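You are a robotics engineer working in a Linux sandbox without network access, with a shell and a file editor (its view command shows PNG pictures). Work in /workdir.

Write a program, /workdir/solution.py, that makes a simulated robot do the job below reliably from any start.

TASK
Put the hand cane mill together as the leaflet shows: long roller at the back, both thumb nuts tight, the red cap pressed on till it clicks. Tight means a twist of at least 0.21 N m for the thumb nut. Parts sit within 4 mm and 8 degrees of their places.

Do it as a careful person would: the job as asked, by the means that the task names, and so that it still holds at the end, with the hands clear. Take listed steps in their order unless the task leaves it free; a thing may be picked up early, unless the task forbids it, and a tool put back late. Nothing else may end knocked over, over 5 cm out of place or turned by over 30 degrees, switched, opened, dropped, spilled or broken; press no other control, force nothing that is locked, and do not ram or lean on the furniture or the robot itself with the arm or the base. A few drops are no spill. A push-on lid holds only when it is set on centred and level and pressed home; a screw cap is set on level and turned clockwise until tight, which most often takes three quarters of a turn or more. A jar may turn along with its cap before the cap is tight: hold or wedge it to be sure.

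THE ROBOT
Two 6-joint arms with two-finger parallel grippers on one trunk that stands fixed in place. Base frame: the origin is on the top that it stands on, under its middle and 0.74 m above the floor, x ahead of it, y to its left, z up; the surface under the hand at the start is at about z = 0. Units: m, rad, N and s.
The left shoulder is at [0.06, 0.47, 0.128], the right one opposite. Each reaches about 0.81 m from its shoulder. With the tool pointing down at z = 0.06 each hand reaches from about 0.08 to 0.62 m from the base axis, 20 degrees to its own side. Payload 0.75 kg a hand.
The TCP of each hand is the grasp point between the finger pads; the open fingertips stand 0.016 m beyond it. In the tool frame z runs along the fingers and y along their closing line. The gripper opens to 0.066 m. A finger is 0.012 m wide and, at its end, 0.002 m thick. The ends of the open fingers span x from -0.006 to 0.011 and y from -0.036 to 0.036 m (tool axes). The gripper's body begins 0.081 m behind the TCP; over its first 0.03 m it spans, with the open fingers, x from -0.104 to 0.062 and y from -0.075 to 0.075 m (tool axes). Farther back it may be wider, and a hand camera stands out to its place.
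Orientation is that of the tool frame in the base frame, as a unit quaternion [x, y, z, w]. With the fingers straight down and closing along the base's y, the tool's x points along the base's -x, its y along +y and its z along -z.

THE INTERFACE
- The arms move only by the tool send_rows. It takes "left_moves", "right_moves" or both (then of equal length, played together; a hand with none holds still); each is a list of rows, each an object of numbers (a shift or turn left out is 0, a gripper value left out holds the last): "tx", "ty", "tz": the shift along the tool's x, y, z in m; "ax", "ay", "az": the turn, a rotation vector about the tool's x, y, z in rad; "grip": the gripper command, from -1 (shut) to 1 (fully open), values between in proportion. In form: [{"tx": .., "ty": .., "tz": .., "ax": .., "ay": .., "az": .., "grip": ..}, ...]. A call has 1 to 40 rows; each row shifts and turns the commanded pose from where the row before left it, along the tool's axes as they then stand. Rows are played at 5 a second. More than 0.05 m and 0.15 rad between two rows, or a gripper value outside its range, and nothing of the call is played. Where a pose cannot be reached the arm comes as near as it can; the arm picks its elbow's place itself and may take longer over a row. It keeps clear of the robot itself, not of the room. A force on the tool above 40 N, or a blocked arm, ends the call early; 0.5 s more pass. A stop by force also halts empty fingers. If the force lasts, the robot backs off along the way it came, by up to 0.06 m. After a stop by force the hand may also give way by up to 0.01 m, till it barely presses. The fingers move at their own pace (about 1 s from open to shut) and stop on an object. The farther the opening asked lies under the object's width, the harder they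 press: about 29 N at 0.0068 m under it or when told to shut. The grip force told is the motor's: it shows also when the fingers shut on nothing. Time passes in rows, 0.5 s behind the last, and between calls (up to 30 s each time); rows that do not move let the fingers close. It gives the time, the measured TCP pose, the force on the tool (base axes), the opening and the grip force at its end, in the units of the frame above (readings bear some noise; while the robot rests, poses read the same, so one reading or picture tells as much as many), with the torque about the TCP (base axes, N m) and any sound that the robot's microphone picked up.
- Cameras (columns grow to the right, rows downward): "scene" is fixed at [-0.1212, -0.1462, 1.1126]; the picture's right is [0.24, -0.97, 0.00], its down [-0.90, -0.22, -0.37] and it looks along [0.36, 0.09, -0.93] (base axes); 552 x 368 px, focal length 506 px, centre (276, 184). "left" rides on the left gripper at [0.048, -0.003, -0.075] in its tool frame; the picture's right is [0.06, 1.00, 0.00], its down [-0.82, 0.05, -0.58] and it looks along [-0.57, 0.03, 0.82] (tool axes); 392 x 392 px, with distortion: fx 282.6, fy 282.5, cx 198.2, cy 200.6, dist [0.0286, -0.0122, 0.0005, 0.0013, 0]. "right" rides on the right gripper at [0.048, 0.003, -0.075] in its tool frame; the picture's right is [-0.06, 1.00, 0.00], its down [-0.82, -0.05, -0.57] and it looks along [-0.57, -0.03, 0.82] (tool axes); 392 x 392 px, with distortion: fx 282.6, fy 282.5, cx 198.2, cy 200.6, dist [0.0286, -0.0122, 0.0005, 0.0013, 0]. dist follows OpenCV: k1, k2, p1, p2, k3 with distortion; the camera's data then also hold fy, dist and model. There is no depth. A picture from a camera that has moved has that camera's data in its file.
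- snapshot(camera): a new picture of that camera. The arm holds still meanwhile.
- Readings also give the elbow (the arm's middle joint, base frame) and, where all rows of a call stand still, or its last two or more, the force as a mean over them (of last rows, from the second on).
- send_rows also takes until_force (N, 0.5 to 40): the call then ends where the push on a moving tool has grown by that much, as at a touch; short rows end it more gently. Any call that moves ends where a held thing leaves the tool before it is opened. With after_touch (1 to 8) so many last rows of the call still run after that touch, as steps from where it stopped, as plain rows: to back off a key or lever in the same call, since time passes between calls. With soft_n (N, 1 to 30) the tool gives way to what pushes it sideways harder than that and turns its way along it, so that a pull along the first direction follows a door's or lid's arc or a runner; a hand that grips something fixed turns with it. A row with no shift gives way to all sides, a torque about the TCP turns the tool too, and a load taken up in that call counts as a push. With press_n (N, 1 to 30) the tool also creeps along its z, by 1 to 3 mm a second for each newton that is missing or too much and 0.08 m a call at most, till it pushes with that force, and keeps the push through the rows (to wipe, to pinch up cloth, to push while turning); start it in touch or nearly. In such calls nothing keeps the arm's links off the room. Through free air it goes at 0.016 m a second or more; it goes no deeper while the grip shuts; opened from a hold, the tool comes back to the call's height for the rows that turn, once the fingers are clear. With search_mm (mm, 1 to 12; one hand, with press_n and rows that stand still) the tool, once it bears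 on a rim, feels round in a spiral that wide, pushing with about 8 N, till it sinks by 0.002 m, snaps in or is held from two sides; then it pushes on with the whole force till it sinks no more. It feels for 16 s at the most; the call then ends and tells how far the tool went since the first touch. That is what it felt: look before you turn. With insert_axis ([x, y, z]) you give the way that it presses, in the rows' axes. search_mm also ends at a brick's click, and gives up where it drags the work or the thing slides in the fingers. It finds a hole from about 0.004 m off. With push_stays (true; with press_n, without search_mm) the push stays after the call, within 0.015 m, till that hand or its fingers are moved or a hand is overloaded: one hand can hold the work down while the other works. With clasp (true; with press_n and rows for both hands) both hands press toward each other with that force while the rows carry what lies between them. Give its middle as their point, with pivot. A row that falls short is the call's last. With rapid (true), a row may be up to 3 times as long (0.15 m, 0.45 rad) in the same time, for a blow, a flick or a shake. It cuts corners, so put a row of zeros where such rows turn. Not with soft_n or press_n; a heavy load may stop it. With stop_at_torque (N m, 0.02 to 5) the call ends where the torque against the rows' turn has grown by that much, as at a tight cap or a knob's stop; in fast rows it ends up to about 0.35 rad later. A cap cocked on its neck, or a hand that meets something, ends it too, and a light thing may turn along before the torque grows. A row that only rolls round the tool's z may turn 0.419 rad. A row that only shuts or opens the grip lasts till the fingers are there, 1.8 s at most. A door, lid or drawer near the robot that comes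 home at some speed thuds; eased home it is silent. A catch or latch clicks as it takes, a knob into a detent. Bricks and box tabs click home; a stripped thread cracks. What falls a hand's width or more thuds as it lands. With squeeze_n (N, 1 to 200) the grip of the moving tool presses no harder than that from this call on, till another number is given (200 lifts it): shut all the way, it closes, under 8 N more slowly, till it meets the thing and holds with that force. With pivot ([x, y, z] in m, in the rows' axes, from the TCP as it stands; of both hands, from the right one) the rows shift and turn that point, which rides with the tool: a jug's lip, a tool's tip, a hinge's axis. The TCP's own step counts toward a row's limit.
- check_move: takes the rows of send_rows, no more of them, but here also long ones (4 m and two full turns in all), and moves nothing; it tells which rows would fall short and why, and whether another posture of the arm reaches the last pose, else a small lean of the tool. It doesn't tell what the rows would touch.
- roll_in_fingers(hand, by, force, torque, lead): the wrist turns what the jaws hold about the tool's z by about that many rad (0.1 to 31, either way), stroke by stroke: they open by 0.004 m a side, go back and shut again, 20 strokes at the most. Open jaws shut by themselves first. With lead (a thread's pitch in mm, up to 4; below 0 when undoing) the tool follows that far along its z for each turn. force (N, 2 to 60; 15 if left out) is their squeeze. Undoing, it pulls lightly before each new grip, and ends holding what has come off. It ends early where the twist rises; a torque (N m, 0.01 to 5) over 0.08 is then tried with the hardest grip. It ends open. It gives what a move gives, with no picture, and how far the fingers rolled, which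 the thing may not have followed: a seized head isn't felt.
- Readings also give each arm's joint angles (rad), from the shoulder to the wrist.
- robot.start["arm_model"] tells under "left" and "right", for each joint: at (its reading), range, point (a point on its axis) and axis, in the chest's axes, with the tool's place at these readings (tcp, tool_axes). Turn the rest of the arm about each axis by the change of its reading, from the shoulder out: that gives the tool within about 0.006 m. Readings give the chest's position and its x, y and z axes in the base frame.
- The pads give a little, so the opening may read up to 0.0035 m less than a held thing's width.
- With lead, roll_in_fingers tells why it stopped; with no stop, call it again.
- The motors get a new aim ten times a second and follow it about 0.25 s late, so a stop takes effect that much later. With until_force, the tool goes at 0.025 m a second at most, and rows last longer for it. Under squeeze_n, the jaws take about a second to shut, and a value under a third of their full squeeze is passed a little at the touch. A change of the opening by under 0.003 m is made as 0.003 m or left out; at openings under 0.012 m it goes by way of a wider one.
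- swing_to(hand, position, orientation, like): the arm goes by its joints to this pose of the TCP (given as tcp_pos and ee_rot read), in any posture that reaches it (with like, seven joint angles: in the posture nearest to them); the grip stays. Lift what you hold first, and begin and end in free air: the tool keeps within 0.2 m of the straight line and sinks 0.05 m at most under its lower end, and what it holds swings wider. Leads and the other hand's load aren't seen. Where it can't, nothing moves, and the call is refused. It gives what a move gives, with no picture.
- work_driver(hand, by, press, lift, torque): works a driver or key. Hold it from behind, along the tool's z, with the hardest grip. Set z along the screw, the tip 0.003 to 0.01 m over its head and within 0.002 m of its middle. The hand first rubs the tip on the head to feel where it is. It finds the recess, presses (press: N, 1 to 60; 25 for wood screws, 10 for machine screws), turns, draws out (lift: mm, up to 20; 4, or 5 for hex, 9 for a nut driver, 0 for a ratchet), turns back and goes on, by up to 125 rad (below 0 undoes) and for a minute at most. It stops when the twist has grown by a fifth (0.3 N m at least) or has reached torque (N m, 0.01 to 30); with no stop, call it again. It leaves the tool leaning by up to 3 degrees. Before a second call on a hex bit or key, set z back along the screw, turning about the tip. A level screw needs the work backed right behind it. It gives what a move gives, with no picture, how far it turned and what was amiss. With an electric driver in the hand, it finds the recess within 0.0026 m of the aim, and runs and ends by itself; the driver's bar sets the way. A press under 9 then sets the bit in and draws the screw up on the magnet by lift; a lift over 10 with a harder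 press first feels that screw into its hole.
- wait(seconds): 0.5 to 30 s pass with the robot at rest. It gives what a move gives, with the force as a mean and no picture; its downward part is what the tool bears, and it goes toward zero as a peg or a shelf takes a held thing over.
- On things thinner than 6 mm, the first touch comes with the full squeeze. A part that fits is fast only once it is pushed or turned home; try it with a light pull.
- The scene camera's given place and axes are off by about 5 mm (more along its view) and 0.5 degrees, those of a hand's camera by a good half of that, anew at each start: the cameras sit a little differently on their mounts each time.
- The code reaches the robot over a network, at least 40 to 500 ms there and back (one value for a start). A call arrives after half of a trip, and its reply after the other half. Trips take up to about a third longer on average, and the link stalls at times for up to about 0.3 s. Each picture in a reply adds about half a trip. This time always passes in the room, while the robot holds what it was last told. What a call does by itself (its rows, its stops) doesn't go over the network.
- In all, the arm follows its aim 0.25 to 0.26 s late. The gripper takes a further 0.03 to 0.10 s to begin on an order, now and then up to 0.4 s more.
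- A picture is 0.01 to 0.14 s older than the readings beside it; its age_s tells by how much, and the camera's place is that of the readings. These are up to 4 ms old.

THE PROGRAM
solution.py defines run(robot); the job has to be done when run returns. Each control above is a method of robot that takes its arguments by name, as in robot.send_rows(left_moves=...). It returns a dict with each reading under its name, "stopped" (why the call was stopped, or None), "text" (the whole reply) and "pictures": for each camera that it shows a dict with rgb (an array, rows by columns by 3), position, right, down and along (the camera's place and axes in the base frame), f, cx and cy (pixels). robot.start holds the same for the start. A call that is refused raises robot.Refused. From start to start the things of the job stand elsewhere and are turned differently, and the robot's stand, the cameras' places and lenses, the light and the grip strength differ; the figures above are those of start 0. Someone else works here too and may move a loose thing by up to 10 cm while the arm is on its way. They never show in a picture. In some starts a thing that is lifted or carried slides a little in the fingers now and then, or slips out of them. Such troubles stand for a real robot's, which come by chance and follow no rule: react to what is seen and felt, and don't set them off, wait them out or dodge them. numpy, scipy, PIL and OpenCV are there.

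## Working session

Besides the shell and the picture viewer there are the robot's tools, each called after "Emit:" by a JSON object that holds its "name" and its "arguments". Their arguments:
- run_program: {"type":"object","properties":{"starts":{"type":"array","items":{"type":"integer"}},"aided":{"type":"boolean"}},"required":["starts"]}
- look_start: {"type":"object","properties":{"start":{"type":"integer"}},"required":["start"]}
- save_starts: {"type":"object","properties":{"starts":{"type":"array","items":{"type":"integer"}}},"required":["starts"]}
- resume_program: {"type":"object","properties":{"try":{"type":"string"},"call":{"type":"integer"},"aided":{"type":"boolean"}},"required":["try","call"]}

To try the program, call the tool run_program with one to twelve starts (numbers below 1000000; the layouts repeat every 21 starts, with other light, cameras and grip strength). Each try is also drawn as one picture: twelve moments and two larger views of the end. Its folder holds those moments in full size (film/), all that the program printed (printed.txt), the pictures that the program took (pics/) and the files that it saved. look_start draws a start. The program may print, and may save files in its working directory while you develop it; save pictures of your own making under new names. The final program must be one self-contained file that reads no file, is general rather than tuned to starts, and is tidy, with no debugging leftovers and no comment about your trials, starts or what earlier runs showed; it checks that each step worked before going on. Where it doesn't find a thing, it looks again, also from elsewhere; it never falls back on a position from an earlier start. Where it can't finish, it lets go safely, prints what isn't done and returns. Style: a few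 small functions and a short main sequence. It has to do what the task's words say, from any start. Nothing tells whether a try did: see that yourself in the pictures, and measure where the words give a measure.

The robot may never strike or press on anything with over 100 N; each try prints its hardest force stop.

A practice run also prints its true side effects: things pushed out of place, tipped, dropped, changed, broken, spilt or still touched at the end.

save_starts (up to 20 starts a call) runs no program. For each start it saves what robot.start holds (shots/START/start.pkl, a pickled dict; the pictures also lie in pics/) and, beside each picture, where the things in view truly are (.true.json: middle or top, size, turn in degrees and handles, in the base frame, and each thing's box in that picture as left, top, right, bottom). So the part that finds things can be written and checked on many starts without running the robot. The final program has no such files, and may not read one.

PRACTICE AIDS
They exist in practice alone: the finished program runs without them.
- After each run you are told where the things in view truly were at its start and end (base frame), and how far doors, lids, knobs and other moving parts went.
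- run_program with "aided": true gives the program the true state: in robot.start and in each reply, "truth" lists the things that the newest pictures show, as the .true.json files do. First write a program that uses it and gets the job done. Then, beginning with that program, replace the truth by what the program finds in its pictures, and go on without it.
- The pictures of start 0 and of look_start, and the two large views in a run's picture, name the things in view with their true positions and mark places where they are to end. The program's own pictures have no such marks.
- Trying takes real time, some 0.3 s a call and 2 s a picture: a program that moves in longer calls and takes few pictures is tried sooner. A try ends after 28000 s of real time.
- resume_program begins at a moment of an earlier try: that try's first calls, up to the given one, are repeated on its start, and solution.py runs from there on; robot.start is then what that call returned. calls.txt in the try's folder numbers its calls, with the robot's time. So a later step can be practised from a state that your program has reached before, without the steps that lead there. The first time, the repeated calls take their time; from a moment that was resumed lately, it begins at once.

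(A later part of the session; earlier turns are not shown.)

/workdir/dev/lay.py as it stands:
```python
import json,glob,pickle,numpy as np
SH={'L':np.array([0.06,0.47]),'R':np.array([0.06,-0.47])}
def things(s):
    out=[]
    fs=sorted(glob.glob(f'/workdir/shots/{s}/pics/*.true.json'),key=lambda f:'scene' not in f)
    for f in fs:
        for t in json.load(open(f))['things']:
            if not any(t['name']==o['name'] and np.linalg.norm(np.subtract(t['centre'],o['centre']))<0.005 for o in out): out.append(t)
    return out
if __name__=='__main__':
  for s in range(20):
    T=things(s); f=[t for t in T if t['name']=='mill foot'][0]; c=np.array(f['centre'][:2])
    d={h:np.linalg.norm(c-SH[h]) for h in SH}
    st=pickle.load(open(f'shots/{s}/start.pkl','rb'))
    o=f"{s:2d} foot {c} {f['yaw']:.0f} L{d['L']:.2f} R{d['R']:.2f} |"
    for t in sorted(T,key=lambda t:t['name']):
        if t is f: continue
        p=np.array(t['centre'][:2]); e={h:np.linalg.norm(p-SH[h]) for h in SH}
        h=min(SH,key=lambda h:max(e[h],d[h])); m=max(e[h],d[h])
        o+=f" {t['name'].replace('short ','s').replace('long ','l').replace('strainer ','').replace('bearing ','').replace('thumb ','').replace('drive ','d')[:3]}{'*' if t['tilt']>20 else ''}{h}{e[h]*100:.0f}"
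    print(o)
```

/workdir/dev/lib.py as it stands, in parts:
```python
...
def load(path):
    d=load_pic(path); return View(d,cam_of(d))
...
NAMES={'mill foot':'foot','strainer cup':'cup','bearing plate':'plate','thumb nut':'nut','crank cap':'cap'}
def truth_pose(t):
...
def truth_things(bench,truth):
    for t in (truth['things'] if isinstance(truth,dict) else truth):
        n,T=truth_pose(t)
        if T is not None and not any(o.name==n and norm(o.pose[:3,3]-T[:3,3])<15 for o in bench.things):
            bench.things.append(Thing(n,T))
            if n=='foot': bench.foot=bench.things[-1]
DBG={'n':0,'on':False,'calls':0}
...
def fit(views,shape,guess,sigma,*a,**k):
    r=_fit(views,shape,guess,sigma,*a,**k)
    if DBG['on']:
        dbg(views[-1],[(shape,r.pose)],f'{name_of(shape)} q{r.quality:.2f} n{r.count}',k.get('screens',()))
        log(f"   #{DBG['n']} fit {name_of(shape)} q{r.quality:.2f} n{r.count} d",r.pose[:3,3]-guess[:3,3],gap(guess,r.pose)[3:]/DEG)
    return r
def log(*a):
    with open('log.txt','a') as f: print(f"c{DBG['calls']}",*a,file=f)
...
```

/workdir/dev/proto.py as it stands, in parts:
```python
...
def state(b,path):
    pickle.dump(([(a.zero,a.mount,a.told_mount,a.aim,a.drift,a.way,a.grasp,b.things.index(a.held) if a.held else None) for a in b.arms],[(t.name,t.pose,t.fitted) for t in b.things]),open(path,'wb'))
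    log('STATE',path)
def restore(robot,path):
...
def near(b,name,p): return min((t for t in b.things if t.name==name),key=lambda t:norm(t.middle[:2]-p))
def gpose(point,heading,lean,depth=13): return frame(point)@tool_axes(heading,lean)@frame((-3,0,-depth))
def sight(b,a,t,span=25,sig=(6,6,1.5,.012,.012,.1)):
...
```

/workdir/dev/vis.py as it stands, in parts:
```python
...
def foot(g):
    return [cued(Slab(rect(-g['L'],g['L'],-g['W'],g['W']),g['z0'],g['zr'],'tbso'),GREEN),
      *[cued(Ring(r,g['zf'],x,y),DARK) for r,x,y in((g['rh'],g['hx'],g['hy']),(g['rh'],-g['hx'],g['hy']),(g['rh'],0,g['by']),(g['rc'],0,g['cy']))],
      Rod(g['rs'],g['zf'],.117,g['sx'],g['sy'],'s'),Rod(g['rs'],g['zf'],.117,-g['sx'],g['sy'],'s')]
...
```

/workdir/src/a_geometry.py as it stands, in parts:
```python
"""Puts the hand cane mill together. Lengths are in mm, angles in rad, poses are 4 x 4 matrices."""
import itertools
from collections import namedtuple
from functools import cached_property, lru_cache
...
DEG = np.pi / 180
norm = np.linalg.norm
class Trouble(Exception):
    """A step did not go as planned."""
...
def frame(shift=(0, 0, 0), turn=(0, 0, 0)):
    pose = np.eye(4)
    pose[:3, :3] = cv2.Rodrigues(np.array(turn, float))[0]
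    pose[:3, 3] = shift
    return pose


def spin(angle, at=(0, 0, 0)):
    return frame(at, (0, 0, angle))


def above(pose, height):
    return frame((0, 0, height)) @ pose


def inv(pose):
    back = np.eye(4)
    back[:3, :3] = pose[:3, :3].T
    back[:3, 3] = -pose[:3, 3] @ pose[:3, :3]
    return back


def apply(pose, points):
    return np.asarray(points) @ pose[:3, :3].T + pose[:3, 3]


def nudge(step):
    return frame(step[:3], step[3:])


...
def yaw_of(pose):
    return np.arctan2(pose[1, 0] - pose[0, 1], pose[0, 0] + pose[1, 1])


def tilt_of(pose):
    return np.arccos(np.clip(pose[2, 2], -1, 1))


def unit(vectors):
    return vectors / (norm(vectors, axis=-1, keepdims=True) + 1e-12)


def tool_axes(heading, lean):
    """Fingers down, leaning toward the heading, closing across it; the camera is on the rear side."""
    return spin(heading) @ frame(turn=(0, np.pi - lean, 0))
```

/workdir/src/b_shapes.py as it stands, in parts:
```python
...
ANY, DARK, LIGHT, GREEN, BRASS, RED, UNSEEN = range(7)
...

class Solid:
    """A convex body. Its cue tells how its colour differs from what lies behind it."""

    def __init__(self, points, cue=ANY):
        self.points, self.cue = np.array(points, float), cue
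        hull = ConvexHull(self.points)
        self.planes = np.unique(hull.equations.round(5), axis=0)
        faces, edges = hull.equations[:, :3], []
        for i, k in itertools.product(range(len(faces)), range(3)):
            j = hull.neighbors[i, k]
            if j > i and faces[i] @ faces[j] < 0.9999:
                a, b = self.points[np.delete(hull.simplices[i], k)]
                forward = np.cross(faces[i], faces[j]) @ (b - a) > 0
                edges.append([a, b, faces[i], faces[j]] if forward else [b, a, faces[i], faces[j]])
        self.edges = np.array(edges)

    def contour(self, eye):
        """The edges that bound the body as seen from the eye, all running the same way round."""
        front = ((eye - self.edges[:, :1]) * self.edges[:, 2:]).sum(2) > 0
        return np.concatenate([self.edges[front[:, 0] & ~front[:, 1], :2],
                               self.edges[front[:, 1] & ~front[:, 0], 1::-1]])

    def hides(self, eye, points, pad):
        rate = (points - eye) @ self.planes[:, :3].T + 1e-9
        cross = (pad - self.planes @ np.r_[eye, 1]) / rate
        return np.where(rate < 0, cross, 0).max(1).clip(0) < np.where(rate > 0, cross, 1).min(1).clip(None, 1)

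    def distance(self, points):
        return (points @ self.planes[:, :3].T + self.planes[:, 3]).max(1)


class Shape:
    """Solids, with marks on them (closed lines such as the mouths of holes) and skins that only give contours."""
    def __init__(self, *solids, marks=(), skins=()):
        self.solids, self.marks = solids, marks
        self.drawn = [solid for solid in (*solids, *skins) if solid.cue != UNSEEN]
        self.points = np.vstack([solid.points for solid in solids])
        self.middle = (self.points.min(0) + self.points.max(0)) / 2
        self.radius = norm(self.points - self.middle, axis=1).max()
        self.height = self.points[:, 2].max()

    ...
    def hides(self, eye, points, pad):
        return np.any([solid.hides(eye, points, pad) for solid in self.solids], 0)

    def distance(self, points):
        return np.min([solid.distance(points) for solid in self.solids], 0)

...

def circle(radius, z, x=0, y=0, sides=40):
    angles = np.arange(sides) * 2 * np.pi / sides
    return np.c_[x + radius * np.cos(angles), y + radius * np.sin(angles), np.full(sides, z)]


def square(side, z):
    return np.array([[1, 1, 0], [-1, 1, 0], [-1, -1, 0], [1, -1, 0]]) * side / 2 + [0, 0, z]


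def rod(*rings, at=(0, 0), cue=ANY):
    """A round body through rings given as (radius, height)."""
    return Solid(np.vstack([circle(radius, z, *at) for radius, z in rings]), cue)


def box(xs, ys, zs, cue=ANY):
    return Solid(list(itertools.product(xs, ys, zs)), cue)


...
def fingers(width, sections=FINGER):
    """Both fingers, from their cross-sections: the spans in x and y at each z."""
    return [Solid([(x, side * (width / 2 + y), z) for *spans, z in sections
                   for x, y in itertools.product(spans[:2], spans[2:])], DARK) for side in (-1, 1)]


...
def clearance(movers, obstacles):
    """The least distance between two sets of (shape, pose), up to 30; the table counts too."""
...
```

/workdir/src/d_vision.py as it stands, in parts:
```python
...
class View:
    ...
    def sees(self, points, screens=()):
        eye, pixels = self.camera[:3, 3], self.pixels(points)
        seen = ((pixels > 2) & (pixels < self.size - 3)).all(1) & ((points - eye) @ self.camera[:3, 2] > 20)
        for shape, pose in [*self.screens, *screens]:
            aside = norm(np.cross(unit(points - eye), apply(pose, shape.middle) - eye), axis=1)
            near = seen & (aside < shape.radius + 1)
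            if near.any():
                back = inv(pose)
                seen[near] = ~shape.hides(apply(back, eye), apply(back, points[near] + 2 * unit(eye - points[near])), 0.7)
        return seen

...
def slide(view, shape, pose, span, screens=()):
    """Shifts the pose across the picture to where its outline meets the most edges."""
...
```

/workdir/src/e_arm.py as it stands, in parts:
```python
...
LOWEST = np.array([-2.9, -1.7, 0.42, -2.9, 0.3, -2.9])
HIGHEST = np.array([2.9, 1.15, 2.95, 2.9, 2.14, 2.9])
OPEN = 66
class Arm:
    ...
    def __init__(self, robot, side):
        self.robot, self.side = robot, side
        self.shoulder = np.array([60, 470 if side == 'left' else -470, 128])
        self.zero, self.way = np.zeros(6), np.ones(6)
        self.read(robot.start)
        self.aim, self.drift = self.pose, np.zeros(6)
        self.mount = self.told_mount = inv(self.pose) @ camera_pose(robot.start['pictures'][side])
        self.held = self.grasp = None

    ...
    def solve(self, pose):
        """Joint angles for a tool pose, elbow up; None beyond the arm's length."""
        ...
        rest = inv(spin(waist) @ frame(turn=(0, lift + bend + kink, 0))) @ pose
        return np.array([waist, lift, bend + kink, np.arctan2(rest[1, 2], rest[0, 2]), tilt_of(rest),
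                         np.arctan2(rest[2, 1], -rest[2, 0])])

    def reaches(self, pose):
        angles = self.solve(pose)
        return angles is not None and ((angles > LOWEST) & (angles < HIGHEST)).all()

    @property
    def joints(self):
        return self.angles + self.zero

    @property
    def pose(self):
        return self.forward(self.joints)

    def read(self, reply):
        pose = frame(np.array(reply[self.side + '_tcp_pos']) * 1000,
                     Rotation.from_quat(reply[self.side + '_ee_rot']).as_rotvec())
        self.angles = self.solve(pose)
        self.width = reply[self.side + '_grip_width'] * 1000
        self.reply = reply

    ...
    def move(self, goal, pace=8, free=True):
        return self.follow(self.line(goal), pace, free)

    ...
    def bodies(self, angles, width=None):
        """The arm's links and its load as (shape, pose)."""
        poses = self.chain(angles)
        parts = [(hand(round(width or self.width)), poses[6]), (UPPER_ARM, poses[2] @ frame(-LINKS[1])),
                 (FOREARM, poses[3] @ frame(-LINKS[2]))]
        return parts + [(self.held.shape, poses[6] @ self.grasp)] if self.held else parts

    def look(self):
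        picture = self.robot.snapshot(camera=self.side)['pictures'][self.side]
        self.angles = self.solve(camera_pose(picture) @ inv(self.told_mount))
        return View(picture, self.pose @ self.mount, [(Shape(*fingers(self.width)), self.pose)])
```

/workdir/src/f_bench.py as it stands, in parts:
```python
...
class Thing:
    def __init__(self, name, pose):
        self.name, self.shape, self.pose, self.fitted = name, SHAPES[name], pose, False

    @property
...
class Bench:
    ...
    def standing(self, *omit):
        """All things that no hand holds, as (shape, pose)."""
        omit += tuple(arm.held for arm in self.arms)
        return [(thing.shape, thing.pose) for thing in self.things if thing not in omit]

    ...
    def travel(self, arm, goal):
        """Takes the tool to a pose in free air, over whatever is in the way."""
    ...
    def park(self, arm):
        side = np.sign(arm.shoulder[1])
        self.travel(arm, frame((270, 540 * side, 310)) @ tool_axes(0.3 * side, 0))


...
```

View /tmp/a.png

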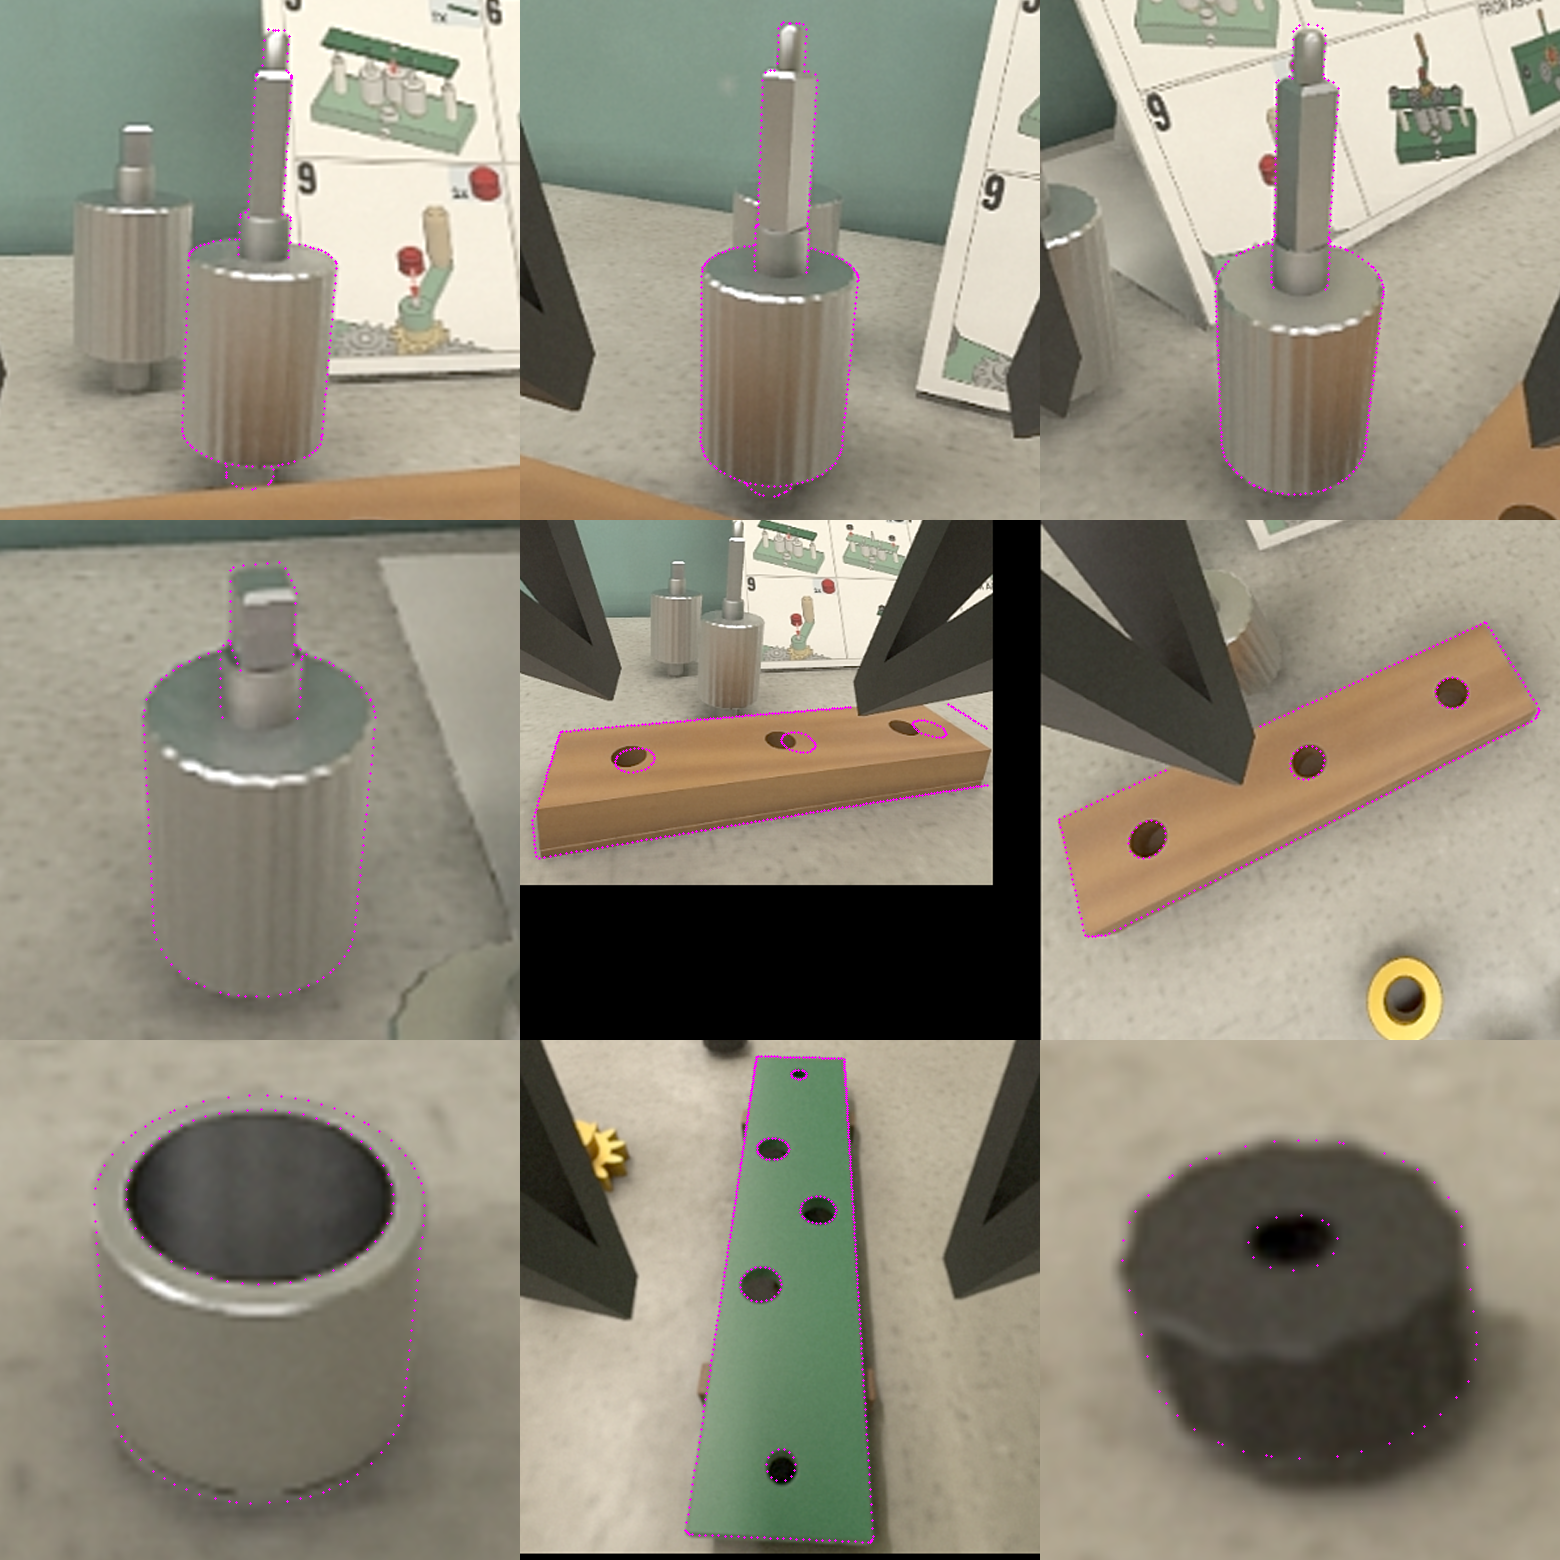

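```bash
cd /workdir; python3 - <<'E'
import re
s=open('src/b_shapes.py').read()
s=s.replace('''        self.edges = np.array(edges)

''','''        self.edges = np.array(edges)
        self.middle, self.radius = bounds(self.points)

    def moved(self, pose):
        twin = copy.copy(self)
        twin.points, twin.middle, twin.planes = apply(pose, self.points), apply(pose, self.middle), self.planes @ inv(pose)
        twin.edges = self.edges @ pose[:3, :3].T + np.outer([1, 1, 0, 0], pose[:3, 3])
        return twin

''')
s=s.replace('''class Solid:''','''def bounds(points):
    middle = (points.min(0) + points.max(0)) / 2
    return middle, norm(points - middle, axis=1).max()


class Solid:''')
s=s.replace('''        self.solids, self.marks = solids, marks
''','''        self.solids, self.marks, self.skins = solids, marks, skins
''')
s=s.replace('''        self.middle = (self.points.min(0) + self.points.max(0)) / 2
        self.radius = norm(self.points - self.middle, axis=1).max()
''','''        self.middle, self.radius = bounds(self.points)
''')
s=s.replace('''        return np.any([solid.hides(eye, points, pad) for solid in self.solids], 0)
''','''        hidden, rays = np.zeros(len(points), bool), unit(points - eye)
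        for solid in self.solids:
            ahead = solid.middle - eye
            near = ~hidden & (ahead @ ahead - (rays @ ahead) ** 2 < (solid.radius + 1) ** 2)
            if near.any():
                hidden[near] = solid.hides(eye, points[near], pad)
        return hidden
''')
s=s.replace('''def circle(''','''def merged(parts):
    """One shape made of several, given as (shape, pose)."""
    return Shape(*[solid.moved(pose) for shape, pose in parts for solid in shape.solids],
                 marks=[(apply(pose, loop), cue) for shape, pose in parts for loop, cue in shape.marks],
                 skins=[skin.moved(pose) for shape, pose in parts for skin in shape.skins])


def circle(''')
open('src/b_shapes.py','w').write(s)
s=open('src/a_geometry.py').read()
s=s.replace('import itertools\n','import copy\nimport itertools\n')
open('src/a_geometry.py','w').write(s)
s=open('src/d_vision.py').read()
s=s.replace('''            aside = norm(np.cross(unit(points - eye), apply(pose, shape.middle) - eye), axis=1)
            near = seen & (aside < shape.radius + 1)
            if near.any():
                back = inv(pose)
                seen[near] = ~shape.hides(apply(back, eye), apply(back, points[near] + 2 * unit(eye - points[near])), 0.7)
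''','''            back = inv(pose)
            seen[seen] = ~shape.hides(apply(back, eye), apply(back, points[seen] + 2 * unit(eye - points[seen])), 0.7)
''')
open('src/d_vision.py','w').write(s)
E
cat > src/c_parts.py <<'E'


# ---------------------------------------------------------------- the mill's parts

FLOOR = 26
BEARINGS = [(0, 22.6), (-39.85, -0.45), (39.85, -0.45)]
STUDS = [(-105, 11.1), (105, 11.1)]
CUP_SEAT = (0, -33)
PLATE_Y = 11.4


def roller(top, *extra):
    return Shape(rod((6.5, 0), (7.5, 1), (7.5, 16)), rod((21.3, 16), (22, 16.7), (22, 73.7), (21.3, 74.4)),
                 rod((7.5, 74.4), (7.5, 86.5)), Solid(np.r_[square(9.9, 86.5), square(9.9, top - 1), square(8, top)]), *extra)


def gear(top):
    flank = [(18, 2.7), (20.5, 2.6), (23, 2.1), (25.9, 0.8)]
    tooth = [(r, -w, 11.8) for r, w in flank] + [(r, w, 11.8) for r, w in flank[::-1]]
    teeth = np.vstack([apply(spin(k * 30 * DEG), tooth) for k in range(12)])
    blades = [box((18, 25.5), (-0.8, 0.8), (0, 11.8), UNSEEN).moved(spin(k * 30 * DEG)) for k in range(12)]
    return Shape(rod((18, 0), (18, 11.8), cue=UNSEEN), rod((13, 11.8), (13, top)), *blades,
                 marks=[(teeth, ANY), (square(10.5, top), DARK)])


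SHAPES = {
    'foot': Shape(box((-134.9, 134.9), (-60.9, 60.9), (0, FLOOR), UNSEEN),
                  *[box((-134.9, 134.9), (y * 56.2, y * 60.9), (FLOOR, 31), UNSEEN) for y in (-1, 1)],
                  *[box((x * 130.2, x * 134.9), (-60.9, 60.9), (FLOOR, 31), UNSEEN) for x in (-1, 1)],
                  *[rod((3.9, FLOOR), (3.9, 121), at=stud) for stud in STUDS],
                  skins=[box((-134.9, 134.9), (-60.9, 60.9), (0, 31), GREEN)],
                  marks=[(circle(11.3, FLOOR, *at), DARK) for at in BEARINGS]
                  + [(circle(17.2, FLOOR, *CUP_SEAT), DARK)]),
    'bush': Shape(rod((10.2, 0), (11, .8), (11, 14), cue=BRASS), rod((16, 14), (16, 21.9), (15.4, 22.5), cue=BRASS),
                  marks=[(circle(8.6, 22.5), ANY)]),
    'cup': Shape(rod((14, 0), (16, 2), (16, 29.3), (15.3, 30)), marks=[(circle(12.9, 30), DARK)]),
    'short roller': roller(104),
    'long roller': roller(128.5, rod((3.4, 128.5), (3.4, 137), (1.8, 139.3))),
    'spacer': Shape(rod((11, 0), (11, 69), cue=LIGHT), marks=[(circle(5, 69), DARK)]),
    'plate': Shape(box((-123, 123), (-27, 27), (0, 8), GREEN),
                   marks=[(circle(8.1, 8, x, y - PLATE_Y), ANY) for x, y in BEARINGS]
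                   + [(circle(4.5, 8, x, y - PLATE_Y), ANY) for x, y in STUDS]),
    'nut': Shape(rod((11, 0), (11, 5), cue=DARK), rod((15.6, 5), (15.6, 16), cue=DARK), marks=[(circle(4.1, 16), DARK)]),
    'gear': gear(15),
    'drive gear': gear(24),
    'crank': Shape(rod((14, 0), (14, 16), cue=GREEN), box((0, 86), (-7.5, 7.5), (0, 6.5), GREEN),
                   rod((7.3, 6.5), (10.8, 14), (10.8, 58), (7.9, 63), at=(76.5, 0), cue=BRASS),
                   marks=[(square(10.4, 16), DARK)]),
    'cap': Shape(rod((10, 0), (10, 14), (7.5, 17), cue=RED)),
    'rack': Shape(box((-118, 118), (-29, 29), (0, 19), BRASS), marks=[(circle(8.6, 19, x), DARK) for x in (-82, 0, 82)]),
    'leaflet': Shape(Solid([(x, y, z) for x, z in ((0, 0), (100, 285), (200, 0)) for y in (-212, 212)], LIGHT)),
}

# Where each part is held: its width there, the height on its axis, the angle between its flats (0 if it is round).
Hold = namedtuple('Hold', 'width height flats')
HOLDS = {'cup': Hold(32, 26, 0), 'bush': Hold(32, 19, 0), 'short roller': Hold(10, 93, 90), 'long roller': Hold(10, 112, 90),
         'spacer': Hold(22, 52, 0), 'plate': Hold(54, 4, 180), 'nut': Hold(32, 10, 0), 'gear': Hold(52, 5.5, 30),
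         'drive gear': Hold(26, 17.5, 0), 'crank': Hold(28, 10.5, 0), 'cap': Hold(20, 8, 0)}
E
cat > src/g_plan.py <<'E'


# ---------------------------------------------------------------- choosing an arm and a grip

PAD = np.array([3, 0, 13])
Plan = namedtuple('Plan', 'cost arm grasp seat')


def grips(thing):
    """Tool poses that hold an upright thing."""
    hold = HOLDS[thing.name]
    point = apply(thing.pose, (0, 0, hold.height))
    for lean, heading in itertools.product((0, 12, 24, 36, 45), range(0, 360, hold.flats or 15)):
        yield frame(point) @ tool_axes(yaw_of(thing.pose) + heading * DEG, lean * DEG) @ frame(-PAD)


def effort(arm, pose, rise, width, obstacles):
    """How awkward it is to work at a tool pose and rise from it; infinite if that can't be done."""
    poses = [pose, above(pose, rise)]
    if not all(arm.reaches(pose, 0.08) for pose in poses):
        return np.inf
    angles = [arm.solve(pose) for pose in poses]
    room = min(clearance(arm.bodies(joints, width), obstacles) for joints in angles)
    if room < 2:
        return np.inf
    return (np.pi - tilt_of(pose)) / (15 * DEG) + 6 * max(0, 0.9 - angles[1][2]) + 0.4 * abs(angles[0][5]) + 20 / room


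def opening(thing):
    return min(OPEN, HOLDS[thing.name].width + 14)


def plan_move(bench, thing, seats, rise, arms):
    """The least awkward way to take a thing and bring it to one of the seats, or None."""
    best, obstacles = Plan(np.inf, None, None, None), bench.standing(thing) + FIXTURES
    for arm in arms:
        known = {}
        for grip in grips(thing):
            taking, grasp = effort(arm, grip, 50, opening(thing), obstacles), inv(grip) @ thing.pose
            for seat in seats if taking < best.cost else ():
                pose = seat @ inv(grasp)
                key = tuple(np.round(pose[:3] * [20, 20, 20, .3]).ravel())
                if key not in known:
                    known[key] = effort(arm, pose, rise, min(OPEN, HOLDS[thing.name].width + 8), obstacles)
                best = min(best, Plan(taking + 1.5 * known[key], arm, grasp, seat), key=lambda plan: plan.cost)
    return best


def turns(pose, step):
    return [pose @ spin(angle * DEG) for angle in range(0, 360, step)]


def free_spots(bench, thing):
    """Free places on the table, those that both arms reach best first."""
    spots = np.mgrid[60:480:20, -300:301:20, :1].reshape(3, -1).T
    room = np.min([shape.distance(apply(inv(pose), spots + [0, 0, z])) for z in (5, 20)
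                   for shape, pose in bench.standing(thing) + FIXTURES], 0) - norm(thing.shape.points[:, :2], axis=1).max()
    reach = np.max([norm(spots[:, :2] - arm.shoulder[:2], axis=1) for arm in bench.arms], 0)
    order = np.argsort(np.maximum(reach, 500) - 1.5 * np.minimum(room, 60))
    return spots[order[room[order] > 20]]
E
python3 - <<'E'
s=open('/workdir/src/e_arm.py').read()
s=s.replace('''    def reaches(self, pose):
        angles = self.solve(pose)
        return angles is not None and ((angles > LOWEST) & (angles < HIGHEST)).all()''','''    def reaches(self, pose, margin=0):
        angles = self.solve(pose)
        return angles is not None and ((angles > LOWEST + margin) & (angles < HIGHEST - margin)).all()''')
open('/workdir/src/e_arm.py','w').write(s)
E
cat > dev/plantest.py <<'E'
from lib import *
import lay
class Fake:
    def __init__(s,st): s.start=st
def bench_of(s):
    st=pickle.load(open(f'/workdir/shots/{s}/start.pkl','rb')); b=Bench(Fake(st)); truth_things(b,lay.things(s)); return b
STEPS=[('cup',CUP_SEAT,8,18,15)]+[('bush',p,12,14,15) for p in BEARINGS]+[('short roller',p,18.5,16,15) for p in BEARINGS[1:]]+[('long roller',BEARINGS[0],18.5,16,30)]+[('spacer',p,26,95,15) for p in STUDS]+[('plate',(0,PLATE_Y),95,63,360)]+[('nut',p,103,18,15) for p in STUDS]+[('gear',p,105,18,90) for p in BEARINGS[1:]]+[('drive gear',BEARINGS[0],105,53,90),('crank',BEARINGS[0],129,29,90),('cap',BEARINGS[0],146,12,15)]
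if __name__=='__main__':
  for s in range(20):
    b=bench_of(s); o=f'{s:2d}'; t0=time.time()
    for n,p,z,e,step in STEPS:
        ts=[t for t in b.things if t.name==n and not t.fitted]; seat=b.foot.pose@frame((*p,z))
        if not ts or tilt_of(ts[0].pose)>.5: 
            t=ts[0] if ts else Thing(n,seat); o+=' ----'
            if not ts: b.things.append(t)
        else:
            t=ts[0]; seats=turns(seat if step>15 else spin(yaw_of(t.pose),seat[:3,3]),step)
            pl=plan_move(b,t,seats,e+15,b.arms)
            o+=' '+(f'{pl.arm.side[0]}{(np.pi-tilt_of(pl.grasp))/DEG:02.0f}'+('!' if pl.cost>20 else '?' if pl.cost>13 else ' ') if pl.arm else 'XXXX')
        t.pose=seat; t.fitted=True
    print(o,round(time.time()-t0))
E
cd dev; echo "   cup  bush bush bush srol srol lrol spac spac plat nut  nut  gear gear driv cran cap"; python3 plantest.py
```

```text
   cup  bush bush bush srol srol lrol spac spac plat nut  nut  gear gear driv cran cap
 0 r24? XXXX XXXX XXXX l24  ---- l36  l12  r00  r00  r00  r00  r00  r00  ---- r00  ---- 29
 1 l36! XXXX XXXX XXXX l12  ---- ---- l00  r24  r00  r00  ---- r00  r00  r00  r00  ---- 29
 2 l00  XXXX XXXX XXXX l00  l00  l00  l00  l12  XXXX r36? ---- r24! r00  r24  r12  ---- 24
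 3 l00  XXXX XXXX XXXX ---- l12  l00  l00  l36? r00  r00  ---- r00  r00  r00  r00  ---- 30
 4 l00  XXXX XXXX XXXX l00  l24  l12  r24  r12  r00  r12  r00  r00  ---- r00  r00  ---- 23
 5 l00  XXXX XXXX XXXX l00  ---- l12  l00  l24  r00  r12  ---- r00  r00  r00  r00  ---- 28
 6 l00  XXXX XXXX XXXX l00  l12  l00  l00  l24  r00  r12  ---- r00  r00  r00  r00  ---- 30
 7 l00  XXXX XXXX XXXX ---- l00  l00  ---- l00  XXXX l12  ---- l00  r24? l24  r36? ---- 21
 8 l12? XXXX XXXX XXXX l12  ---- l24  r00  r00  r00  r00  r00  r00  ---- r00  r00  ---- 25
 9 l00  XXXX XXXX XXXX l00  l24  l12  l00  l36! r00  r00  ---- r00  r00  r00  r00  ---- 23
10 l00  XXXX XXXX XXXX ---- l00  ---- l00  l12  XXXX r36? ---- l00  r00  r12  r12  ---- 24
11 l12? XXXX XXXX XXXX l12  l36  l24  r00  r00  r00  r00  ---- r00  r00  r00  r00  ---- 32
12 l00  XXXX XXXX XXXX l00  l00  l00  l12  r00  r00? r24? ---- r12? r00  r12  r00  ---- 25
13 r12? XXXX XXXX XXXX ---- r24  ---- r00  l36  r00  r00  ---- r00  r00  r00  r00  ---- 31
14 l24? XXXX XXXX XXXX l36  r12  l24  r12  r00  r00  r00  ---- r00  r00  r00  r00  ---- 28
15 l00  XXXX XXXX XXXX l00  l00  l00  l00  l12  XXXX r45? ---- r24? r00  r24  r24  ---- 25
16 l12? XXXX XXXX XXXX l12  l36  l24  l12  r00  r00  r00  ---- r00  r00  r00  r00  ---- 28
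17 l00  XXXX XXXX XXXX l12  l00  l00  r12  l00  XXXX r00  ---- r00  r24! r24  r24  ---- 29
18 l00  XXXX XXXX XXXX l00  l00  l00  r12  l00  r00? r00  ---- r00  XXXX r12  r12  ---- 23
19 l00  XXXX XXXX XXXX ---- l00  l00  l00  l00  XXXX r00  ---- l12? XXXX r24  r24  ---- 24
```

```bash
cd /workdir; python3 - <<'E'
s=open('src/c_parts.py').read()
i=s.index('# Where each part is held')
s=s[:i]+'''# How a part is held: its width there, how far down the fingertips go, the degrees between its flats (0 if round).
Hold = namedtuple('Hold', 'width tips flats')
HOLDS = {'cup': Hold(32, 23, 0), 'bush': Hold(32, 16.5, 0), 'short roller': Hold(10, 90, 90), 'long roller': Hold(10, 108, 90),
         'spacer': Hold(22, 48, 0), 'plate': Hold(54, 1, 180), 'nut': Hold(32, 6, 0), 'gear': Hold(52, 2.5, 30),
         'drive gear': Hold(26, 14.5, 0), 'crank': Hold(28, 7, 0), 'cap': Hold(20, 4, 0)}
'''
open('src/c_parts.py','w').write(s)
s=open('src/g_plan.py').read()
s=s.replace('''    point = apply(thing.pose, (0, 0, hold.height))
    for lean, heading in itertools.product((0, 12, 24, 36, 45), range(0, 360, hold.flats or 15)):
        yield frame(point) @ tool_axes(yaw_of(thing.pose) + heading * DEG, lean * DEG) @ frame(-PAD)
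''','''    for lean, heading in itertools.product(np.radians([0, 12, 24, 36, 45]), range(0, 360, hold.flats or 15)):
        height = hold.tips + 3.1 * np.cos(lean) + 5 * np.sin(lean)
        yield thing.pose @ frame((0, 0, height)) @ tool_axes(heading * DEG, lean) @ frame(-PAD)
''').replace('room < 2:','room < 1.5:').replace('+ 20 / room','+ 30 / (room + 3)')
open('src/g_plan.py','w').write(s)
s=open('src/f_bench.py').read()
s=s.replace('''        self.travel(arm, frame((270, 540 * side, 310)) @ tool_axes(0.3 * side, 0))
''','''        rest = frame((270, 540 * side, 310)) @ tool_axes(0.3 * side, 0)
        if norm(gap(arm.pose, rest)[:3]) > 30:
            self.travel(arm, rest)

    def mill(self, *omit):
        """The foot and what has been put on it, as one shape."""
        return merged([(thing.shape, inv(self.foot.pose) @ thing.pose) for thing in self.things
                       if (thing.fitted or thing is self.foot) and thing not in omit])

    def move_mill(self, pose):
        shift = pose @ inv(self.foot.pose)
        for thing in self.things:
            if thing.fitted or thing is self.foot:
                thing.pose = shift @ thing.pose
''')
open('src/f_bench.py','w').write(s)
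s=open('src/e_arm.py').read()
s=s.replace("self.held = self.grasp = None","self.held = self.grasp = self.first_grasp = None")
s=s.replace('''    def read(self, reply):''','''    @property
    def load(self):
        """The pose of the thing in the fingers."""
        return self.pose @ self.grasp

    def read(self, reply):''')
open('src/e_arm.py','w').write(s)
E
cat > src/h_hands.py <<'E'


# ---------------------------------------------------------------- looking closely

def sight(bench, arm, thing, span, sigma):
    """Corrects a loose thing's pose from a new picture; False if it isn't there."""
    view, screens = arm.look(), bench.standing(thing)
    flats = HOLDS[thing.name].flats
    guesses = turns(thing.pose, 7.5 if flats == 30 else 15, 90) if flats in (30, 90) and not thing.known else [thing.pose]
    found = max((fit([view], thing.shape, guess, sigma, start=slide(view, thing.shape, guess, span, screens), screens=screens)
                 for guess in guesses), key=lambda found: found.quality)
    if found.quality > 0.25:
        thing.pose, thing.known = found.pose, True
    return found.quality > 0.25


def check_load(bench, arm, view):
    """Corrects where the thing sits in the fingers, in which it may slide and swing."""
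    thing, pad, screens = arm.held, arm.pose @ frame(PAD), bench.standing()
    if arm.width < HOLDS[thing.name].width - 6:
        raise Trouble('the %s left the fingers' % thing.name)
    found = fit([view], thing.shape, arm.pose @ arm.first_grasp, (1.2, .3, 1.2, .01, .03, .03), pad, arm.load, screens=screens)
    if found.quality < 0.45:
        for swing in np.radians([0, -8, 8, -16, 16, -26, 26]):
            guess = pad @ frame(turn=(0, swing, 0)) @ inv(pad) @ arm.load
            other = fit([view], thing.shape, guess, (4, .4, 4, .015, .1, .05), pad,
                        slide(view, thing.shape, guess, 20, screens), screens=screens)
            if other.quality > found.quality + 0.08:
                found, arm.first_grasp = other, inv(arm.pose) @ other.pose
    arm.grasp = inv(arm.pose) @ found.pose
    log('LOAD', thing.name, round(found.quality, 2), gap(frame(PAD), arm.grasp @ inv(arm.planned) @ frame(PAD)) / [1, 1, 1, DEG, DEG, DEG], round(arm.width, 1))


def check_mill(bench, arm, view, span=10):
    screens = [(thing.shape, thing.pose) for thing in bench.things if not thing.fitted and thing not in (bench.foot, arm.held)]
    screens += [(arm.held.shape, arm.load)] if arm.held else []
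    mill, pose = bench.mill(), bench.foot.pose
    found = fit([view], mill, pose, (2, 2, 1.5, .008, .008, .008), start=slide(view, mill, pose, span, screens), screens=screens)
    if found.quality > 0.3:
        bench.move_mill(found.pose)
    return found.quality > 0.3


def check_shaft(bench, arm, view, roller):
    """Corrects the turn and the lean of a roller that stands in its bush."""
    screens = bench.standing(roller) + ([(arm.held.shape, arm.load)] if arm.held else [])
    found = max((fit([view], roller.shape, roller.pose @ spin(turn), (.3, .3, .3, .008, .008, .15), screens=screens)
                 for turn in np.radians([0, -15, 15])), key=lambda found: found.quality)
    if found.count > 25 and found.quality > 0.3:
        roller.pose = found.pose


# ---------------------------------------------------------------- taking and placing

def take(bench, thing, seats, rise):
    """Takes a thing with a grip that suits one of the seats, and returns the plan."""
    for _ in range(4):
        plan, before = plan_move(bench, thing, seats(), rise, bench.arms), thing.pose
        if not plan.arm:
            raise Trouble('no way to take the %s to its place' % thing.name)
        arm = plan.arm
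        log('PLAN', thing.name, arm.side, round(plan.cost, 1), 'lean', round(180 - tilt_of(plan.grasp) / DEG))
        bench.park(bench.other(arm))
        bench.travel(arm, above(thing.pose @ inv(plan.grasp), 50))
        arm.grip(min(OPEN, opening(thing) + 20))
        if not sight(bench, arm, thing, 25, (6, 6, 1.5, .012, .012, .1)):
            raise Trouble('the %s is not where it was' % thing.name)
        change = gap(before, thing.pose)
        if norm(change[:3]) < 10 and abs(change[5]) < 5 * DEG:
            break
    arm.grip(opening(thing))
    for height, pace, sigma in ((thing.shape.height - HOLDS[thing.name].tips + 8, 10, 2), (0, 4, 1)):
        arm.move(above(thing.pose @ inv(plan.grasp), min(height, 40)), pace)
        if not sight(bench, arm, thing, 8, (sigma, sigma, 1.2, .007, .007, .04)):
            arm.move(above(arm.pose, 50 - height))
            raise Trouble('the %s is not where it was' % thing.name)
    for _ in range(3):
        miss = gap(frame(PAD), inv(arm.pose) @ thing.pose @ inv(plan.grasp) @ frame(PAD))
        log('miss', miss / [1, 1, 1, DEG, DEG, DEG])
        if norm(miss[:3]) < 1.3:
            break
        arm.move(thing.pose @ inv(plan.grasp), 2)
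    miss *= [1, 0, 1, 0, 1, HOLDS[thing.name].flats < 90]
    arm.grasp = arm.first_grasp = frame(PAD) @ nudge(miss) @ frame(-PAD) @ plan.grasp
    arm.planned = plan.grasp
    arm.held = thing
    arm.grip(0)
    arm.move(above(arm.pose, 8), 3)
    arm.move(above(arm.pose, 35), 8)
    check_load(bench, arm, arm.look())
    return plan


def let_go(bench, arm):
    thing = arm.held
    thing.pose = arm.load
    arm.grip(min(OPEN, HOLDS[thing.name].width + 8))
    arm.held = None
    arm.move(above(arm.pose, thing.shape.height - HOLDS[thing.name].tips + 15), 5, free=False)


def bring(arm, seat, offset, pace, free=True):
    """Moves the load to an offset from its seat, given in the seat's axes, and tells where it got to."""
    arm.move(seat @ nudge(offset) @ inv(arm.grasp), pace, free)
    return gap(seat, arm.load)


SEARCH = [(0, 0), (0, 0), (0, 0)] + [(r * np.cos(a), r * np.sin(a)) for r in (1.2, 2.2) for a in np.arange(6) * 2.1 * 1.15]


def insert(bench, arm, base, place, ledges, push):
    """Works the load down to its place on a base thing, past the heights at which it may catch."""
    height = ledges[0] + 12
    bench.travel(arm, above(base.pose @ place, height) @ inv(arm.grasp))
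    for aside in SEARCH:
        view = arm.look()
        check_mill(bench, arm, view)
        if base is not bench.foot:
            check_shaft(bench, arm, view, base)
        check_load(bench, arm, view)
        seat = base.pose @ place
        log('SEEN', gap(seat, arm.load) / [1, 1, 1, DEG, DEG, DEG])
        height = min(height, ledges[0] + 3)
        for _ in range(3):
            at = bring(arm, seat, (*aside, height, 0, 0, 0), 2.5)
            log('  over', np.array(aside), at / [1, 1, 1, DEG, DEG, DEG])
            if norm(at[:2] - aside) < 0.7:
                break
        while at[2] - height < 4 and height > -4:
            height = max([height - 12] + [min(ledge + 2, height - 2.5) for ledge in (*ledges, 0) if ledge < height + 5])
            at = bring(arm, seat, (*aside, height, 0, 0, 0), 2, free=False)
            log('  down', round(height, 1), at / [1, 1, 1, DEG, DEG, DEG], arm.reply[arm.side + '_contact_force'])
        if at[2] < ledges[-1] - 4:
            at = bring(arm, seat, (*at[:2], at[2] - push, 0, 0, 0), 2, free=False)
            log('  push', at / [1, 1, 1, DEG, DEG, DEG], arm.reply[arm.side + '_contact_force'])
            return at
        height = at[2] + 3
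        bring(arm, seat, (*at[:2], height, 0, 0, 0), 3, free=False)
    raise Trouble('the %s does not go in' % arm.held.name)
E
python3 - <<'E'
s=open('/workdir/src/g_plan.py').read()
s=s.replace('''def turns(pose, step):
    return [pose @ spin(angle * DEG) for angle in range(0, 360, step)]''','''def turns(pose, step, end=360):
    return [pose @ spin(angle * DEG) for angle in np.arange(0, end, step)]''')
open('/workdir/src/g_plan.py','w').write(s)
s=open('/workdir/src/f_bench.py').read()
s=s.replace('''        self.name, self.shape, self.pose, self.fitted = name, SHAPES[name], pose, False
''','''        self.name, self.shape, self.pose = name, SHAPES[name], pose
        self.known = self.fitted = False
''')
open('/workdir/src/f_bench.py','w').write(s)
s=open('/workdir/dev/proto.py').read()
i=s.index('def gpose'); s=s[:i]
s+='''
def truth_rel(b,t):
    T=DBG['truth']; T=T['things'] if isinstance(T,dict) else T
    f=[x for x in T if x['name']=='mill foot']
    c=[x for x in T if NAMES.get(x['name'],x['name'])==t.name or x['name']==t.name]
    if not f or not c: return None
    F=truth_pose(f[0])[1]; x=min(c,key=lambda x:norm(np.array(x['centre'])*1000-t.middle))
    return apply(inv(F),np.array(x['centre'])*1000)-[0,0,t.shape.middle[2]],'yaw',x['yaw']-f[0]['yaw'],'tilt',x['tilt']
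def refresh(b,t):
    T=DBG['truth']; T=T['things'] if isinstance(T,dict) else T
    t.pose=min((p for n,p in map(truth_pose,T) if n==t.name),key=lambda p:norm(p[:3,3]-t.pose[:3,3])); log('moved',t.pose[:3,3])
def step(b,name,place,ledges,yawstep=15,push=8,base=None,t=None):
    base=base or b.foot
    t=t or min((t for t in b.things if t.name==name and not t.fitted),key=lambda t:norm(t.middle-b.foot.middle)); log('=====',name,t.pose[:3,3])
    seats=lambda: turns(base.pose@place if yawstep>15 else base.pose@place@spin(yaw_of(inv(base.pose)@t.pose)),yawstep)
    try: plan=take(b,t,seats,ledges[0]+15)
    except Trouble as e:
        log('TROUBLE',e)
        if 'not where' not in str(e): raise
        b.robot.snapshot(camera='scene'); refresh(b,t); plan=take(b,t,seats,ledges[0]+15)
    a=plan.arm; place=inv(base.pose)@plan.seat if yawstep<=15 else min(turns(place,yawstep),key=lambda p:norm(gap(base.pose@p,plan.seat)[3:]))
    if yawstep<=15: place=frame(locals()['seats']()[0][:3,3]*0+ (inv(base.pose)@seats()[0])[:3,3])@spin(yaw_of(place))
    insert(b,a,base,place,ledges,push); return t,a,base.pose@place
def finish(b,t,a,seat):
    let_go(b,a); v=a.look(); t.pose=seat; check_mill(b,a,v); t.fitted=True
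    log('RESULT',t.name,truth_rel(b,t)); print(t.name,truth_rel(b,t),DBG['calls'])
'''
open('/workdir/dev/proto.py','w').write(s)
E
cat > solution.py <<'E'
import sys; sys.path.insert(0,'/workdir/dev')
from proto import *
def run(robot):
    b=restore(robot,'/workdir/dev/s2_cal.pkl'); L,R=b.arms
    b.things+=[Thing('rack',spin(92*DEG,(396,331,0))),Thing('leaflet',spin(-1.6*DEG,(532,99,0))),Thing('cap',frame((264,502,0))),Thing('nut',frame((96,-287,0)))]
    finish(b,*step(b,'cup',frame((*CUP_SEAT,8)),[18]))
    for p in BEARINGS: finish(b,*step(b,'bush',frame((*p,12)),[14]))
    state(b,'/workdir/dev/s2_bush.pkl')
E
```

```text
(no output)
```

Emit:
{"name": "resume_program", "arguments": {"try": "014_start2", "call": 33, "aided": true}}

```text
start 2: the program crashed; ended at 448 s after 134 calls; force stops 0; side effects: none; picture: runs/017_start2/film.png
truly, at the start (base frame, m): mill foot middle [0.266, 0.056, 0.061], turned -94.0 degrees; bush middle [0.398, -0.049, 0.011], turned -22.0 degrees; long roller middle [0.47, 0.342, 0.07], turned 164.0 degrees; drive gear middle [0.277, -0.279, 0.012], turned 80.0 degrees; bush middle [0.287, 0.333, 0.011], turned -63.0 degrees; short roller middle [0.554, 0.37, 0.052], turned 95.0 degrees; gear middle [0.033, -0.114, 0.008], turned 13.0 degrees; bush middle [0.173, 0.396, 0.011], turned -124.0 degrees; short roller middle [0.219, 0.252, 0.052], turned -6.0 degrees; gear middle [0.257, -0.467, 0.008], turned -113.0 degrees; spacer middle [0.139, 0.164, 0.034], turned 12.0 degrees; spacer middle [0.236, 0.304, 0.034], turned 5.0 degrees; strainer cup middle [0.427, 0.075, 0.015], turned 86.0 degrees; bearing plate middle [0.391, -0.329, 0.018], turned -94.0 degrees; crank middle [0.249, -0.343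, 0.032], turned 176.0 degrees; thumb nut middle [0.349, -0.157, 0.008], turned -8.0 degrees
truly, at the end (base frame, m): mill foot middle [0.266, 0.056, 0.061], turned -94.0 degrees; bush middle [0.296, 0.055, 0.028], turned 3.0 degrees; long roller middle [0.47, 0.342, 0.07], turned 164.0 degrees; drive gear middle [0.277, -0.279, 0.012], turned 80.0 degrees; bush middle [0.276, 0.094, 0.028], turned -138.0 degrees; short roller middle [0.554, 0.37, 0.052], turned 95.0 degrees; gear middle [0.033, -0.114, 0.008], turned 13.0 degrees; bush middle [0.173, 0.396, 0.011], turned -124.0 degrees; short roller middle [0.219, 0.252, 0.052], turned -6.0 degrees; gear middle [0.257, -0.467, 0.008], turned -113.0 degrees; spacer middle [0.139, 0.164, 0.034], turned 12.0 degrees; spacer middle [0.236, 0.304, 0.034], turned 5.0 degrees; strainer cup middle [0.24, 0.059, 0.031], turned 74.0 degrees; bearing plate middle [0.391, -0.329, 0.018], turned -94.0 degrees; crank middle [0.249, -0.343, 0.032], turned 176.0 degrees; thumb nut middle [0.349, -0.157, 0.008], turned -8.0 degrees
cup (array([ -1.18, -34.15,  16.  ]), 'yaw', 168.0, 'tilt', 0) 34
bush (array([-1.1 , 22.  , 16.75]), 'yaw', 97.0, 'tilt', 0) 71
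bush (array([-38.6 ,  -0.68,  16.75]), 'yaw', -44.0, 'tilt', 0) 116
Traceback (most recent call last):
  File "solution.py", line 7, in run
    for p in BEARINGS: finish(b,*step(b,'bush',frame((*p,12)),[14]))
                                 ~~~~^^^^^^^^^^^^^^^^^^^^^^^^^^^^^^
  File "/workdir/dev/proto.py", line 37, in step
    try: plan=take(b,t,seats,ledges[0]+15)
              ~~~~^^^^^^^^^^^^^^^^^^^^^^^^
  File "/workdir/src/h_hands.py", line 90, in take
    check_load(bench, arm, arm.look())
    ~~~~~~~~~~^^^^^^^^^^^^^^^^^^^^^^^^
  File "/workdir/src/h_hands.py", line 21, in check_load
    raise Trouble('the %s left the fingers' % thing.name)
lib.Trouble: the bush left the fingers
```

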